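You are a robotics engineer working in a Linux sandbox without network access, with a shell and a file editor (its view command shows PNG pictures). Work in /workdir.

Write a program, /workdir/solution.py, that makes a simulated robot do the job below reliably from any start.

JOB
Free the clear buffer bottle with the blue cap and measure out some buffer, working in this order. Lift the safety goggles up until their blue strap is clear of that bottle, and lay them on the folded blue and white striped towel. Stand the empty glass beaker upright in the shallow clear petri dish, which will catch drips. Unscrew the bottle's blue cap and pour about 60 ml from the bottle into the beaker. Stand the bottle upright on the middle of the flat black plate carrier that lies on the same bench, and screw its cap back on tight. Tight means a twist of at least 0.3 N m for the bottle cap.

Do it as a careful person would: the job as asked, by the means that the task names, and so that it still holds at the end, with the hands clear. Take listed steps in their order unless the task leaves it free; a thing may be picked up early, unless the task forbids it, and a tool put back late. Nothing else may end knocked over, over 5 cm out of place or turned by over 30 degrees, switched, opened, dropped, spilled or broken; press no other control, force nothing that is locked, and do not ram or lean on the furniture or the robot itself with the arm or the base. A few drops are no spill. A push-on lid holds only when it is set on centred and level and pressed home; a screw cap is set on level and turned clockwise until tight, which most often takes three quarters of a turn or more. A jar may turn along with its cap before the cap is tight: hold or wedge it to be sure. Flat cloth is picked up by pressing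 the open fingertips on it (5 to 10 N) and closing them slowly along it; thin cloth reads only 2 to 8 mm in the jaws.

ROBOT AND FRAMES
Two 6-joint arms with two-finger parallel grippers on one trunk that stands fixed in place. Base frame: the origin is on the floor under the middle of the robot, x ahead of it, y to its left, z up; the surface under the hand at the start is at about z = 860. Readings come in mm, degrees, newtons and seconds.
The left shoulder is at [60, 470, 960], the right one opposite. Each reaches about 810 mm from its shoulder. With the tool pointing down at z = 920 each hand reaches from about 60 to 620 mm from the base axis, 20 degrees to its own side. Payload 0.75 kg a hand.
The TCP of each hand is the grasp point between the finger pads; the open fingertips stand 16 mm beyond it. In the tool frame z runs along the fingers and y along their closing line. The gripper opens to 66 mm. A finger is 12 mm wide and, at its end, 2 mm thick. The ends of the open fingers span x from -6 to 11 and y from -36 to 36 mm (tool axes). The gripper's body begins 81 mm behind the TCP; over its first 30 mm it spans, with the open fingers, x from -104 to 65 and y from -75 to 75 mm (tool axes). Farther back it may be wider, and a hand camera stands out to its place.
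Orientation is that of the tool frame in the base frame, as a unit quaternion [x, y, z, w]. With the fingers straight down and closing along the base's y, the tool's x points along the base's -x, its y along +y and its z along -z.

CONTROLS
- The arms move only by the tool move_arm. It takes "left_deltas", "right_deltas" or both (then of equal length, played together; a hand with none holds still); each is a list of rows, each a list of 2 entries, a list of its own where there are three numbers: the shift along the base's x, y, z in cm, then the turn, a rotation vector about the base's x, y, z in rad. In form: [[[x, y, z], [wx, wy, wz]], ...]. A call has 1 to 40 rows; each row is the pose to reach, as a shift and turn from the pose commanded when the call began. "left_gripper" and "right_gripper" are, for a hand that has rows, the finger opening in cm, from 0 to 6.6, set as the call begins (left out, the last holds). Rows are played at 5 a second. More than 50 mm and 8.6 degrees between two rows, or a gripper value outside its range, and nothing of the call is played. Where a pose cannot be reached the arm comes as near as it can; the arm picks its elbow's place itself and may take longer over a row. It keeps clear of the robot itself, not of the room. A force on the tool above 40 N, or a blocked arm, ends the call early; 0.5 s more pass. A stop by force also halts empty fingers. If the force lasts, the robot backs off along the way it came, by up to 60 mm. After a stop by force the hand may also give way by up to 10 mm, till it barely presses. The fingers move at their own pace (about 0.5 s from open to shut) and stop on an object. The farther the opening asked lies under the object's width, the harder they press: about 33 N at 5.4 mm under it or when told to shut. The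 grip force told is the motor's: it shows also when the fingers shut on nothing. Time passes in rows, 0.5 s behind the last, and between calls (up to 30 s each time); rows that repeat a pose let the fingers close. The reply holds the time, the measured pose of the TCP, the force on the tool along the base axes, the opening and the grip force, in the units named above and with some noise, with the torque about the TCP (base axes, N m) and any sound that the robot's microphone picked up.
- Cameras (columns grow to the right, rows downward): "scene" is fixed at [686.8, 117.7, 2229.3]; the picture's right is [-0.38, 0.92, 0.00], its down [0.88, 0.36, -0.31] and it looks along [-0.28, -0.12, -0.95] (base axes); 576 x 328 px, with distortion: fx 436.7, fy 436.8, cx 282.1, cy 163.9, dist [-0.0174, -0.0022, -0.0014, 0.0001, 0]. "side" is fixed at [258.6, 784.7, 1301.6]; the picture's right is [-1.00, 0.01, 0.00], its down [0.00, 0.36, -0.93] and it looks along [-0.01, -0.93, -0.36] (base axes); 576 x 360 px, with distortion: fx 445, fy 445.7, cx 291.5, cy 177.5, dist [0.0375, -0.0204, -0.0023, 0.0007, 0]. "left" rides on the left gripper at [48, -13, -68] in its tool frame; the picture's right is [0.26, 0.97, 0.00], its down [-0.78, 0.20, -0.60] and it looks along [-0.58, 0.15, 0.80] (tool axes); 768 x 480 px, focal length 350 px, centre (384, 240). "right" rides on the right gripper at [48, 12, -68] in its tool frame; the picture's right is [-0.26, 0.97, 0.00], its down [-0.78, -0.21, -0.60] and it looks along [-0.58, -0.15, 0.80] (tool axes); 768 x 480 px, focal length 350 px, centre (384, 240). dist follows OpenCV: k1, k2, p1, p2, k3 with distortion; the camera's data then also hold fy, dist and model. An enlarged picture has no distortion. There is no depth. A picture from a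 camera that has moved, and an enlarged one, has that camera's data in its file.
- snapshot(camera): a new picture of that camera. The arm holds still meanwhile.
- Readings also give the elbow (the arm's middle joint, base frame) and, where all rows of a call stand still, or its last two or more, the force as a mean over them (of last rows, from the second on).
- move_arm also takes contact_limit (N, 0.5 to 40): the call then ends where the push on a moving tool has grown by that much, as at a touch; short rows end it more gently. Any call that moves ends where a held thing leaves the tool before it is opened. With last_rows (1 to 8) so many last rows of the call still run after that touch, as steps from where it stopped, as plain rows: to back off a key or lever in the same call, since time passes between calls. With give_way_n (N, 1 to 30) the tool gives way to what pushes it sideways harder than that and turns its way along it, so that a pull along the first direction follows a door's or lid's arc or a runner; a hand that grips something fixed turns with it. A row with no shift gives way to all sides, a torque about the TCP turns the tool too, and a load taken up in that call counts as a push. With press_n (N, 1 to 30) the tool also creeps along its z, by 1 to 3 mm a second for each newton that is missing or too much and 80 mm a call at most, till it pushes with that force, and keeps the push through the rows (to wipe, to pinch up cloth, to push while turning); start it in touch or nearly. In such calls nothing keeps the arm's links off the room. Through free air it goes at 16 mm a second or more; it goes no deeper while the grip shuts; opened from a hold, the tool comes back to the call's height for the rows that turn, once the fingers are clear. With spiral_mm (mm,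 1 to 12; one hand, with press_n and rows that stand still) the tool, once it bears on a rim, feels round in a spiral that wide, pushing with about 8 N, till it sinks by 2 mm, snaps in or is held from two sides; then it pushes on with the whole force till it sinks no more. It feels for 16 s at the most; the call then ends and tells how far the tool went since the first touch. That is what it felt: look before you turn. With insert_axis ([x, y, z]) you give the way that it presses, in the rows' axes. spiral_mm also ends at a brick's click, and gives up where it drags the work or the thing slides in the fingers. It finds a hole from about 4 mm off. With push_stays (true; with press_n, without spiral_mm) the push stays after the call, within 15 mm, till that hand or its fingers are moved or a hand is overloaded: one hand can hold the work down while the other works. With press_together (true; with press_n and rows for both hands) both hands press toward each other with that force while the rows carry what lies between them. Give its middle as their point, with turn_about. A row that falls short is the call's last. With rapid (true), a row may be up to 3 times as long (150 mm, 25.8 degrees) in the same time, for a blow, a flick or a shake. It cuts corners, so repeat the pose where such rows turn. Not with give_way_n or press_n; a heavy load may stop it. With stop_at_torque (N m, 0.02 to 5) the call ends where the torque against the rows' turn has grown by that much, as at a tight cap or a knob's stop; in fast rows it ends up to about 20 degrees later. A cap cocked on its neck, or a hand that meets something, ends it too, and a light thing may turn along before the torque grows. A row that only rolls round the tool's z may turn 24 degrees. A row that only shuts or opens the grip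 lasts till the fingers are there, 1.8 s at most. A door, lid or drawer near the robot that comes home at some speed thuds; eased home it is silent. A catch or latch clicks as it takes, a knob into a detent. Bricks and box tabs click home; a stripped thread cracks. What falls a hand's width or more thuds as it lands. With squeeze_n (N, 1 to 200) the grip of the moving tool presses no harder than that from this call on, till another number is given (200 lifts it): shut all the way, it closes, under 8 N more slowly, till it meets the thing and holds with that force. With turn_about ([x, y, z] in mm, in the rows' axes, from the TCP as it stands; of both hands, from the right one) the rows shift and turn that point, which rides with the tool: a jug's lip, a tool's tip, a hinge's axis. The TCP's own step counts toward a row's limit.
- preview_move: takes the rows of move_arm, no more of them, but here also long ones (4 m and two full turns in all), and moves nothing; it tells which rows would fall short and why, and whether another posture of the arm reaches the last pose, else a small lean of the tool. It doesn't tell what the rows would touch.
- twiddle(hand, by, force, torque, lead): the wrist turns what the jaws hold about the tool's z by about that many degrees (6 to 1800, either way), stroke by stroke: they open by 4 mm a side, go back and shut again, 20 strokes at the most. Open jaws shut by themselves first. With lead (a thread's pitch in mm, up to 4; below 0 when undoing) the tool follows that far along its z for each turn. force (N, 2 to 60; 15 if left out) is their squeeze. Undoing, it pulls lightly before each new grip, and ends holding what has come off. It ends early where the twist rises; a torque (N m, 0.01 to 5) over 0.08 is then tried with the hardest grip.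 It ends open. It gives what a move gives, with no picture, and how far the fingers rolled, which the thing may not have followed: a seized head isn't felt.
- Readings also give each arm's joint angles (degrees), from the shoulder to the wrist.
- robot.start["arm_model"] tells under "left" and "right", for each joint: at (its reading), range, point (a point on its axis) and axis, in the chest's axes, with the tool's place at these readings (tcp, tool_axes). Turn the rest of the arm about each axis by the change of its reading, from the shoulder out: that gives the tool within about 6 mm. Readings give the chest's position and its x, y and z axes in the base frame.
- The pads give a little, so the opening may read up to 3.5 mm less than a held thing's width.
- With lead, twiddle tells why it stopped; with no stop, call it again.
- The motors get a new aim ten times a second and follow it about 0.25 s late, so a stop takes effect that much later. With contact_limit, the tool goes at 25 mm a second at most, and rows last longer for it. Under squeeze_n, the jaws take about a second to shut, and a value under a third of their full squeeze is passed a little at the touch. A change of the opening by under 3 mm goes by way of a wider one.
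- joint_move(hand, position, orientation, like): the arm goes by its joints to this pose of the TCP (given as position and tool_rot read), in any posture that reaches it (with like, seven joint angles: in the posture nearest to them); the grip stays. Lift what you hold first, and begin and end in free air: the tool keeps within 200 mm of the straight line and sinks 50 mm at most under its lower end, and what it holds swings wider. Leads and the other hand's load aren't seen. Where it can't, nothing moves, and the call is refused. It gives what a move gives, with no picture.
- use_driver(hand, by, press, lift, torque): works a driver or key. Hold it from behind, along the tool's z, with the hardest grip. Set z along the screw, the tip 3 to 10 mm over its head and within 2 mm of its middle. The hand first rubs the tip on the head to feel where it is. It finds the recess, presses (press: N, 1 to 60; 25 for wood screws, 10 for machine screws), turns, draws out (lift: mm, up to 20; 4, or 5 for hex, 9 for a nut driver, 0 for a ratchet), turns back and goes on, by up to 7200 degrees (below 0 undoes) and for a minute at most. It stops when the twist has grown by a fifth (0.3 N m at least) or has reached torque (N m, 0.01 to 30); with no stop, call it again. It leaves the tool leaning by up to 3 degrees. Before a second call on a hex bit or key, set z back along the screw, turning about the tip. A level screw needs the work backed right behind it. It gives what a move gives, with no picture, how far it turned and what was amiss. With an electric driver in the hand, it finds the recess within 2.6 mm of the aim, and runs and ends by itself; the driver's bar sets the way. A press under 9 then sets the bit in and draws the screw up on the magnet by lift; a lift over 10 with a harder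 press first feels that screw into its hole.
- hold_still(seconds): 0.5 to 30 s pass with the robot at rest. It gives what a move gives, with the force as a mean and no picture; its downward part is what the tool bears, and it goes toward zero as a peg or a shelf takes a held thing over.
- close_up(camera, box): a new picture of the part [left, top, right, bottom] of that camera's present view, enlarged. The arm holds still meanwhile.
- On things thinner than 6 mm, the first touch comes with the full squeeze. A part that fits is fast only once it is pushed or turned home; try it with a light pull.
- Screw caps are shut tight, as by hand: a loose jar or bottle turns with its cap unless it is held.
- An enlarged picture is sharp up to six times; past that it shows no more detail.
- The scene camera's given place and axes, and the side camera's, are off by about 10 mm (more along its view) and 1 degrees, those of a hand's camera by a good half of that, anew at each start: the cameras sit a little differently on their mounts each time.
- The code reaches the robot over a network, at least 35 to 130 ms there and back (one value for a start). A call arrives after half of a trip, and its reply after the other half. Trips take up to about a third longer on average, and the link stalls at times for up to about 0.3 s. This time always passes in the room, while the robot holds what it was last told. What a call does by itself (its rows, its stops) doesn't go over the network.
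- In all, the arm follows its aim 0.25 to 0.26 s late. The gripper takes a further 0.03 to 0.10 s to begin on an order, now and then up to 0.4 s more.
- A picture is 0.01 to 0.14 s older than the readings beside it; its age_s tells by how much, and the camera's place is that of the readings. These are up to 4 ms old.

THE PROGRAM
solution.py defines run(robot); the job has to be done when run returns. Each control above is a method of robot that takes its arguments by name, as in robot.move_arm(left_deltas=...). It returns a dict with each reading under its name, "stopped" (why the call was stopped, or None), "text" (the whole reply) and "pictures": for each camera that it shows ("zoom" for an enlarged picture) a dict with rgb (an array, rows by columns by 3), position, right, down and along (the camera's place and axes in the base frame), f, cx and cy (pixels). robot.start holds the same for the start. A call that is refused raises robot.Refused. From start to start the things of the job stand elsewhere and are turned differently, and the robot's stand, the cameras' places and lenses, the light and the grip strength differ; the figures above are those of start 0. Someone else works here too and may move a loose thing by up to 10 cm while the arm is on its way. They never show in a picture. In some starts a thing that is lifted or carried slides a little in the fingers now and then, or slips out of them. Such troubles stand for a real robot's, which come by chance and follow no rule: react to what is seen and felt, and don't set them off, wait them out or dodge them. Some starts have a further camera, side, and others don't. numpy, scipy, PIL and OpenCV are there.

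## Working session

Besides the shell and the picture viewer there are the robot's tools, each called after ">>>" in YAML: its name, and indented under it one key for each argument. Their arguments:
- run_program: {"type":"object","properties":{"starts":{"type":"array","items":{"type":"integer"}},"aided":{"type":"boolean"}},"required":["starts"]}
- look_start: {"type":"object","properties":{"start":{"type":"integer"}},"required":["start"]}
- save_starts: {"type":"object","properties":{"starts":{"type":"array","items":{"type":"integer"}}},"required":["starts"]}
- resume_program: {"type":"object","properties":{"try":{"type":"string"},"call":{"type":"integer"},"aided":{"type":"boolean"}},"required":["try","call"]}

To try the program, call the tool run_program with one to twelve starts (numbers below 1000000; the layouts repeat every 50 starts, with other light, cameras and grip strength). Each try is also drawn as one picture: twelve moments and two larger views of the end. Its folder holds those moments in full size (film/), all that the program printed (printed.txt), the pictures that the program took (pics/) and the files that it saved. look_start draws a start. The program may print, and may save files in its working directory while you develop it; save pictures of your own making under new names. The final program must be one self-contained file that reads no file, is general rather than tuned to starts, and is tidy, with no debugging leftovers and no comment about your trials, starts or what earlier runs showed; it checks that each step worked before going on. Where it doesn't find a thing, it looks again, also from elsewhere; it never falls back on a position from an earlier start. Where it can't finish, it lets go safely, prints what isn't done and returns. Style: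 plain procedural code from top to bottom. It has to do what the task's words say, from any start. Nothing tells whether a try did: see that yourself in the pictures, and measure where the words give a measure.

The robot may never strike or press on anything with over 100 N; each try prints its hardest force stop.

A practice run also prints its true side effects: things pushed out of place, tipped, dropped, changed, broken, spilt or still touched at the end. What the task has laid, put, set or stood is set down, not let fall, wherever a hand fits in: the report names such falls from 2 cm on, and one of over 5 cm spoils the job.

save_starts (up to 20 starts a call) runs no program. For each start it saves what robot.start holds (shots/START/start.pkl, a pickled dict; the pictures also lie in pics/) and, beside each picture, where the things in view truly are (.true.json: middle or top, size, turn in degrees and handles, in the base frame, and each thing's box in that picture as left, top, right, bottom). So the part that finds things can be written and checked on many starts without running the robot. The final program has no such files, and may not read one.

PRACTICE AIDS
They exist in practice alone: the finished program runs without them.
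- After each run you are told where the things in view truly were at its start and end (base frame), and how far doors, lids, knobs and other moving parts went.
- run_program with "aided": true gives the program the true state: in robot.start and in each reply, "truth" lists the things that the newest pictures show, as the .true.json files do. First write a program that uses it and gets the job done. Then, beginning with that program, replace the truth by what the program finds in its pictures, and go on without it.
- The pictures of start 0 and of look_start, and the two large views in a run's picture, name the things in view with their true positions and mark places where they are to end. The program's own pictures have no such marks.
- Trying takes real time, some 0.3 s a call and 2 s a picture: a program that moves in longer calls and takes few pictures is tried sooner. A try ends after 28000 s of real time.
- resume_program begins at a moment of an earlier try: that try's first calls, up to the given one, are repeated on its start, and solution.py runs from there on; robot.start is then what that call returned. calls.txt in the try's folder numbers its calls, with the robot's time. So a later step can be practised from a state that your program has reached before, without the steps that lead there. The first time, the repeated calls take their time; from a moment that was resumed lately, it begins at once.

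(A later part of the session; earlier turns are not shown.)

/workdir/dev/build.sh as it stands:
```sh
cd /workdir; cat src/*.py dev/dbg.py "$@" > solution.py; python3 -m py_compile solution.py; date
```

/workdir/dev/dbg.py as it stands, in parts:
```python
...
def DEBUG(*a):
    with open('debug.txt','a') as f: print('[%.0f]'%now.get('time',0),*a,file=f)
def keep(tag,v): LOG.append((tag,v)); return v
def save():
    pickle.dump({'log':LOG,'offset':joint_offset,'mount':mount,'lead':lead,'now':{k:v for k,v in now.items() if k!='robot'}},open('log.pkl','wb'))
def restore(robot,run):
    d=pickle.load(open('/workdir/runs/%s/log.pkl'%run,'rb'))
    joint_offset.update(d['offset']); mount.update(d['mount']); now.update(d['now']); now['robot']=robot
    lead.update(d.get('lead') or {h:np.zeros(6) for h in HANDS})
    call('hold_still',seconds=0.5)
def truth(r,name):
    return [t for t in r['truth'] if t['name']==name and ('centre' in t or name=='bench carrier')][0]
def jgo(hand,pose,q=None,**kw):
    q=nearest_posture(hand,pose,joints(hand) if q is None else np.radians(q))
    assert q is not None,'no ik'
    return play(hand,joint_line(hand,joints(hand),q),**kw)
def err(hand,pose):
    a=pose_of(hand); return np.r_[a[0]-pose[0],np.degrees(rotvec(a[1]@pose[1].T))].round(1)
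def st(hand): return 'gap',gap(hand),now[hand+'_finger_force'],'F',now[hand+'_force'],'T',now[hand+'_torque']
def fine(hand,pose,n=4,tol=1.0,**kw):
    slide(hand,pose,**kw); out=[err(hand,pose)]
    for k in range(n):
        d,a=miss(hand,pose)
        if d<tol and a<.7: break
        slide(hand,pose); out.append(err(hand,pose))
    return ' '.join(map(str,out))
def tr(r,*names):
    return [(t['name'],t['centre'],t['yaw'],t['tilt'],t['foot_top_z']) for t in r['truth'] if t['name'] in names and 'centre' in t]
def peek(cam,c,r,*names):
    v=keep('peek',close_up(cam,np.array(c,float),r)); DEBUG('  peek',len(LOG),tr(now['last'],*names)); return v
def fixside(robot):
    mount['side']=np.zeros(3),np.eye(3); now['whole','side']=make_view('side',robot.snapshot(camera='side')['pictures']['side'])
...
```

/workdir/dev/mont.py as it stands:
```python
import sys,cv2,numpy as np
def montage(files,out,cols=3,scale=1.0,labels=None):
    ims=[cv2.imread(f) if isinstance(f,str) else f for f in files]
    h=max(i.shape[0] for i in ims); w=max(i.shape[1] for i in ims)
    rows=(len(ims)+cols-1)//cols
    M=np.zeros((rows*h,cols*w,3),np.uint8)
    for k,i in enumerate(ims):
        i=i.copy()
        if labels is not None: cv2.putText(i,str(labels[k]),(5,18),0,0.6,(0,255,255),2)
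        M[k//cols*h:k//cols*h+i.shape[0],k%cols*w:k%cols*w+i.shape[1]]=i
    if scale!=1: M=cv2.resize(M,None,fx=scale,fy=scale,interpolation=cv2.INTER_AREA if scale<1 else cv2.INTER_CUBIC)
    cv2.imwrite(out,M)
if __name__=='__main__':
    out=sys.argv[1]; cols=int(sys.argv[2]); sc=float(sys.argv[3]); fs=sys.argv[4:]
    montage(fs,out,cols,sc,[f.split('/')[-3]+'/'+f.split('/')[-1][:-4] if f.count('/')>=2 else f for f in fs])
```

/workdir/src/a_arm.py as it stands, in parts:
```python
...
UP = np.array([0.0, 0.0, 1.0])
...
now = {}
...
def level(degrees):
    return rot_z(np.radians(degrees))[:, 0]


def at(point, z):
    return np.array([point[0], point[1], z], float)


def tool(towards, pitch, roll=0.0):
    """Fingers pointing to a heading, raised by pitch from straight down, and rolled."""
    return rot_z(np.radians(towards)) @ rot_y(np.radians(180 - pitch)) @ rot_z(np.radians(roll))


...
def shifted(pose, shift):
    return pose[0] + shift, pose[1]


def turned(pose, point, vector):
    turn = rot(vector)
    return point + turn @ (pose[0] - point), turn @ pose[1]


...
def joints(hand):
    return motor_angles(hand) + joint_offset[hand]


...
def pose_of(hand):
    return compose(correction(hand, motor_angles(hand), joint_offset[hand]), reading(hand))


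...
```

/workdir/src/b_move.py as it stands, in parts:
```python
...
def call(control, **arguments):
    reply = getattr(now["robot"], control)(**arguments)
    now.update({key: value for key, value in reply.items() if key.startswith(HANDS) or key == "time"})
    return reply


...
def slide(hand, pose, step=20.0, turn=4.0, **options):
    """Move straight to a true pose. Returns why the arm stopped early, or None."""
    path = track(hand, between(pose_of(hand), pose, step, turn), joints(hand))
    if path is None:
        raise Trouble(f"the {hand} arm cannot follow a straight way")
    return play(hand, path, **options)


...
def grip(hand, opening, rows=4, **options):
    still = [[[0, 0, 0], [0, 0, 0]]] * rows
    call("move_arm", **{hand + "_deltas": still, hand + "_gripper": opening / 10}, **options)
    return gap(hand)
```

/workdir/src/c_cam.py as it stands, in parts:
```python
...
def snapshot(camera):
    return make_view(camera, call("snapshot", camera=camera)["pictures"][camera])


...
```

View /workdir/pics/m.png

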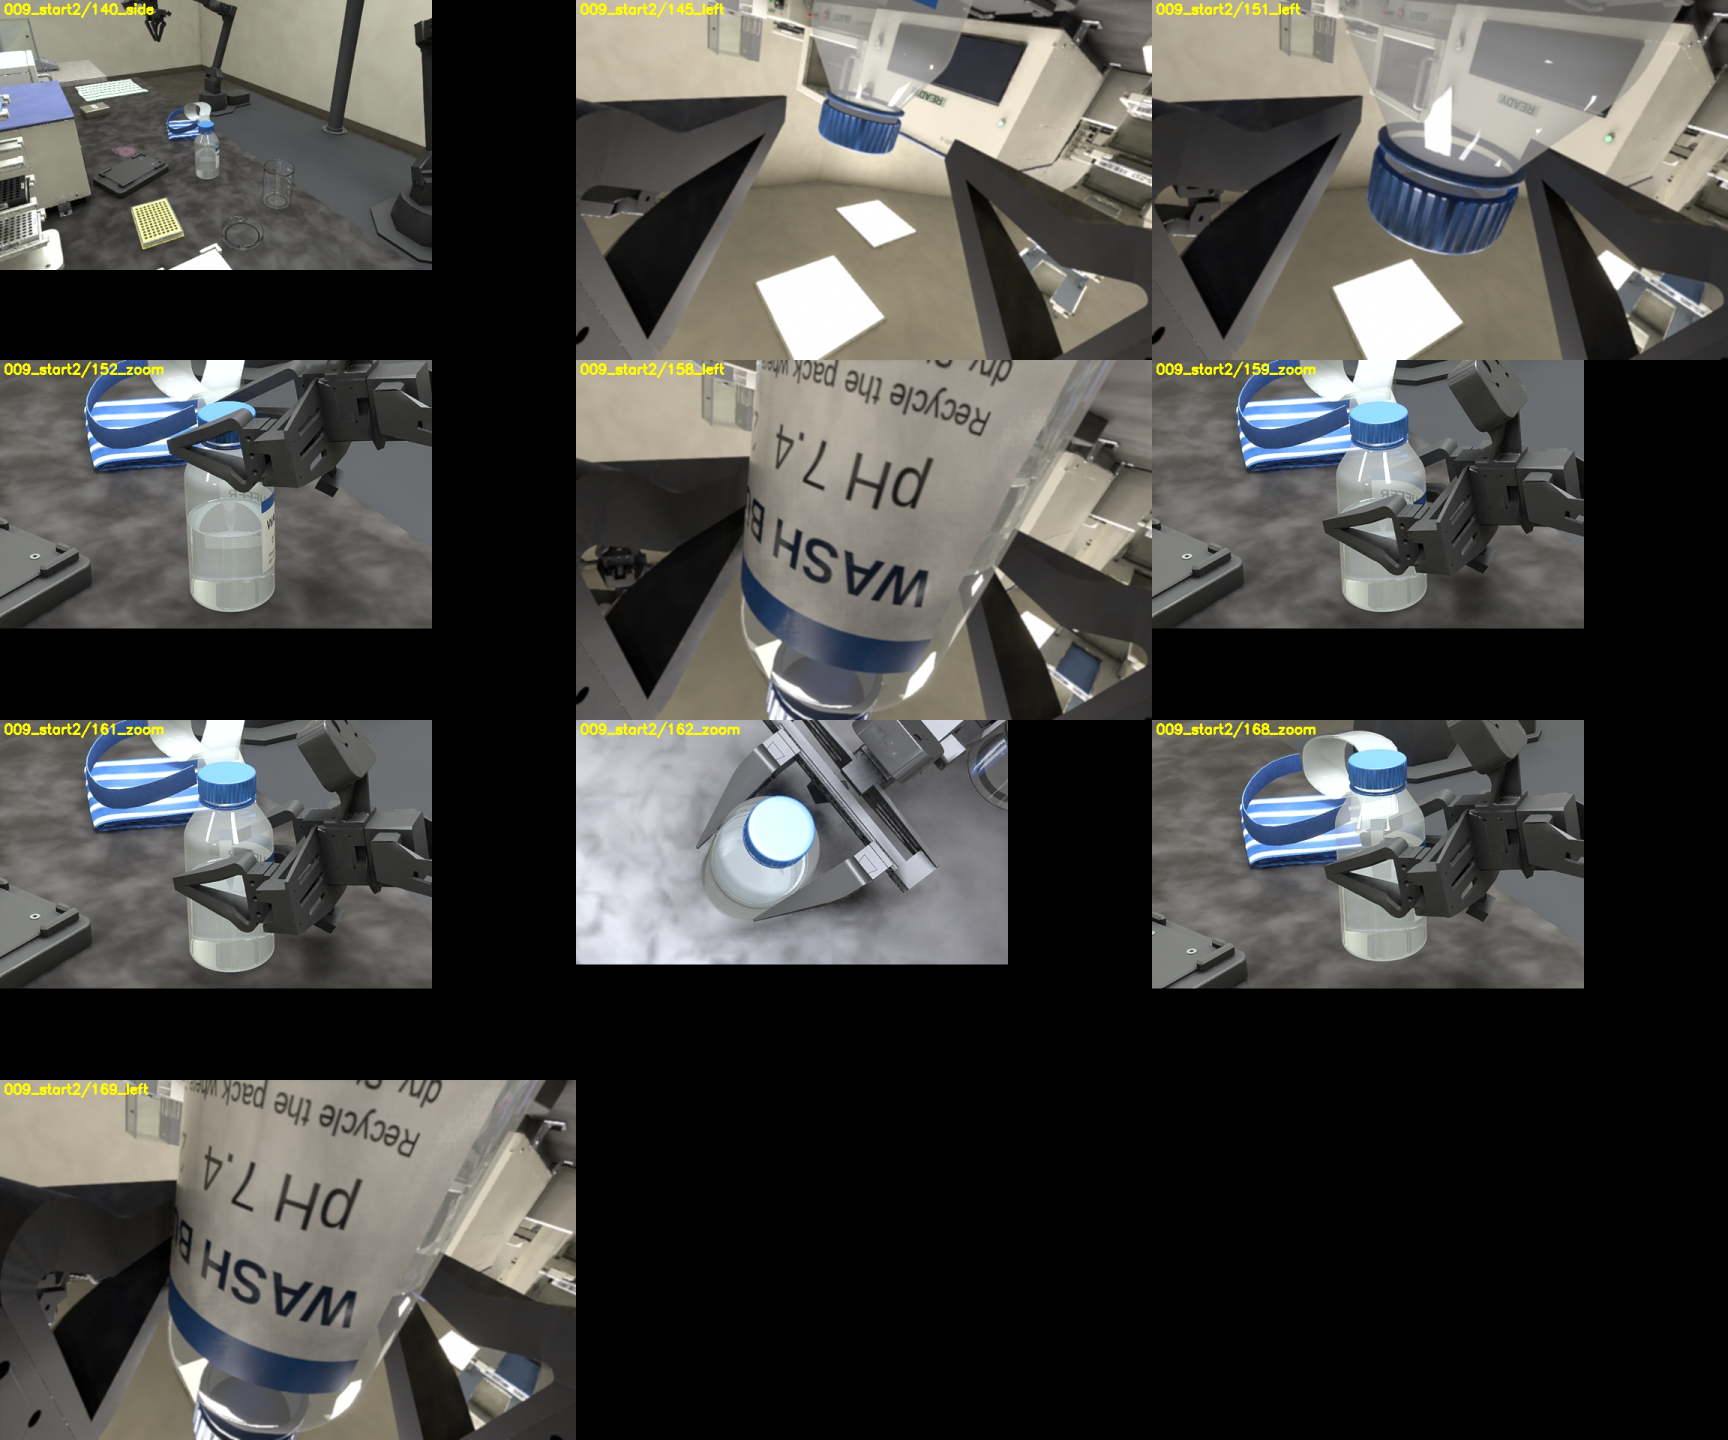

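```bash
cd /workdir; tail -2 runs/009_start2/calls.txt; cat > dev/exp7.py <<'EOF'
def run(robot):
    restore(robot,'009_start2'); fixside(robot)
    h='left'; C=np.array([330,-30,860.]); R=tool(-61,80)
    P=(C+[0,0,75]+level(-61)*15,R)
    DEBUG(fine(h,shifted(P,15*UP),step=12))
    DEBUG(fine(h,P,step=4,n=0),st(h)); peek('side',at(C,970),100,'buffer bottle','bottle cap')
    g='right'; c=np.array(truth(now['last'],'bottle cap')['centre'])
    Q=(at(c,1012),tool(58,0,150))
    grip(g,56,rows=2)
    jgo(g,shifted(Q,70*UP),[0,0,90,0,90,100]); DEBUG(fine(g,shifted(Q,30*UP)),np.degrees(joints(g)))
    keep('pre',snapshot(g)); 
    DEBUG(fine(g,Q,step=6),st(g)); keep('at',snapshot(g)); peek('side',at(C,1000),70,'buffer bottle','bottle cap')
    grip(g,0,rows=6); DEBUG(err(g,Q),st(g),st(h))
    a=0
    for d in [3]*6+[6,6,15,15]+[30]*8:
        call('move_arm',right_deltas=[[[0,0,0],[0,0,np.radians(d*(k+1)/3)]] for k in range(3)]); a+=d
        DEBUG(a,np.degrees(joints(g))[5].round(1),(pose_of(g)[0]-Q[0]).round(1),st(g),tr(now['last'],'buffer bottle','bottle cap'))
        if a in(60,180,300): peek('side',at(C,1000),70,'buffer bottle','bottle cap')
    DEBUG(now['last']['text'])
    save()
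EOF
sh dev/build.sh dev/exp7.py
```

```text
141 168.5 s close_up
142 168.5 s snapshot
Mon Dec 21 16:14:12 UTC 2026
```

>>> resume_program:
  try: "009_start2"
  call: 142
  aided: true

```text
start 2: the program crashed; ended at 179 s after 10 calls; force stops 0; side effects: buffer is still touched; picture: runs/010_start2/film.png
truly, at the start (base frame, mm): safety goggles middle [365.0, 50.0, 897.0], turned -90.0 degrees; blotting towel top [285.0, -250.0, 876.0], turned -109.0 degrees; lab beaker middle [292.0, 248.0, 907.0], turned -101.0 degrees; petri dish top [429.0, 298.0, 864.0], turned 71.0 degrees; buffer bottle middle [375.0, 50.0, 934.0], turned -90.0 degrees; bench carrier top [555.0, -46.0, 884.0], turned -68.0 degrees; bottle cap middle [375.0, 50.0, 1003.0], turned -90.0 degrees; petri dish middle [429.0, 298.0, 867.0], turned 71.0 degrees; blotting towel middle [285.0, -250.0, 868.0], turned -109.0 degrees; teaching block middle [550.0, -610.0, 877.0], turned -82.0 degrees; plate lid middle [570.0, 170.0, 872.0], turned -6.0 degrees; microplate middle [570.0, 170.0, 867.0], turned -6.0 degrees; bench plate reader open key middle [671.0, -278.0, 1042.0], slid to -0.0 (shut 0.0, open 3.0); plate nest middle [570.0, 360.0, 872.0], turned -90.0 degrees
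truly, at the end (base frame, mm): safety goggles middle [287.0, -245.0, 914.0], turned -97.0 degrees; blotting towel top [285.0, -250.0, 876.0], turned -109.0 degrees; lab beaker middle [293.0, 249.0, 907.0], turned -101.0 degrees; petri dish top [429.0, 298.0, 864.0], turned 71.0 degrees; buffer bottle middle [331.0, -29.0, 938.0], turned -98.0 degrees; bench carrier top [555.0, -46.0, 884.0], turned -68.0 degrees; bottle cap middle [332.0, -29.0, 1007.0], turned -98.0 degrees; blotting towel middle [285.0, -250.0, 868.0], turned -109.0 degrees; plate carrier middle [560.0, -44.0, 875.0], turned -68.0 degrees; plate lid middle [570.0, 170.0, 872.0], turned -6.0 degrees; microplate middle [570.0, 170.0, 867.0], turned -6.0 degrees; petri dish middle [429.0, 298.0, 867.0], turned 71.0 degrees; teaching block middle [550.0, -610.0, 877.0], turned -82.0 degrees; bench plate reader read key middle [671.0, -284.0, 945.0], slid to -0.0 (shut 0.0, open 3.0); bench plate reader open key middle [671.0, -278.0, 1042.0], slid to -0.0 (shut 0.0, open 3.0); bench plate reader tray middle [775.0, -127.0, 924.0], slid to 0.0 (shut 0.0, open 190.0)
truly, parts that move: bench plate reader open key slides from 0 (shut) to 3 (open) mm: -0 at the start, -0 to -0 on the way, -0 at the end; incubator door turns from 0 (shut) to 115 (open) degrees: 0 at the start, 0 to 0 on the way, 0 at the end; bench plate reader tray slides from 0 (shut) to 190 (open) mm: 0 at the start, 0 to 0 on the way, 0 at the end; bench plate reader read key slides from 0 (shut) to 3 (open) mm: -0 at the start, -0 to -0 on the way, -0 at the end
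Traceback (most recent call last):
  File "solution.py", line 551, in run
    jgo(g,shifted(Q,70*UP),[0,0,90,0,90,100]); DEBUG(fine(g,shifted(Q,30*UP)),np.degrees(joints(g)))
    ~~~^^^^^^^^^^^^^^^^^^^^^^^^^^^^^^^^^^^^^^
  File "solution.py", line 517, in jgo
    assert q is not None,'no ik'
           ^^^^^^^^^^^^^
AssertionError: no ik
```

```bash
cd /workdir; cat runs/010_start2/debug.txt; python3 dev/mont.py pics/m.png 3 0.75 $(ls runs/010_start2/pics/*.png | tail -n +2)
```

```text
[176] [-0.2  0.2 -3.6  0.5 -0.5 -0.6] [-0.1  0.3 -3.5 -0.2  0.6  0.6] [ 0.7  0.7 -0.6 -0.1  0.1 -0.1] [-1.1  0.  -1.2  0.4 -0.1  0. ] [ 0.1  0.2  1.5 -0.2 -0.  -0.2]
[178] [ 0.1 -0.4  4.5 -0.5 -0.2 -0.2] ('gap', 59.2, 33.1, 'F', [3.9, -3.9, 4.4], 'T', [0.35, 0.15, -0.06])
[178]   peek 1 [('buffer bottle', [332.0, -30.0, 938.0], -98.0, 1, [864.0, 1013.0]), ('bottle cap', [332.0, -29.0, 1008.0], -98.0, 1, [1000.0, 1016.0])]
```

View /workdir/pics/m.png

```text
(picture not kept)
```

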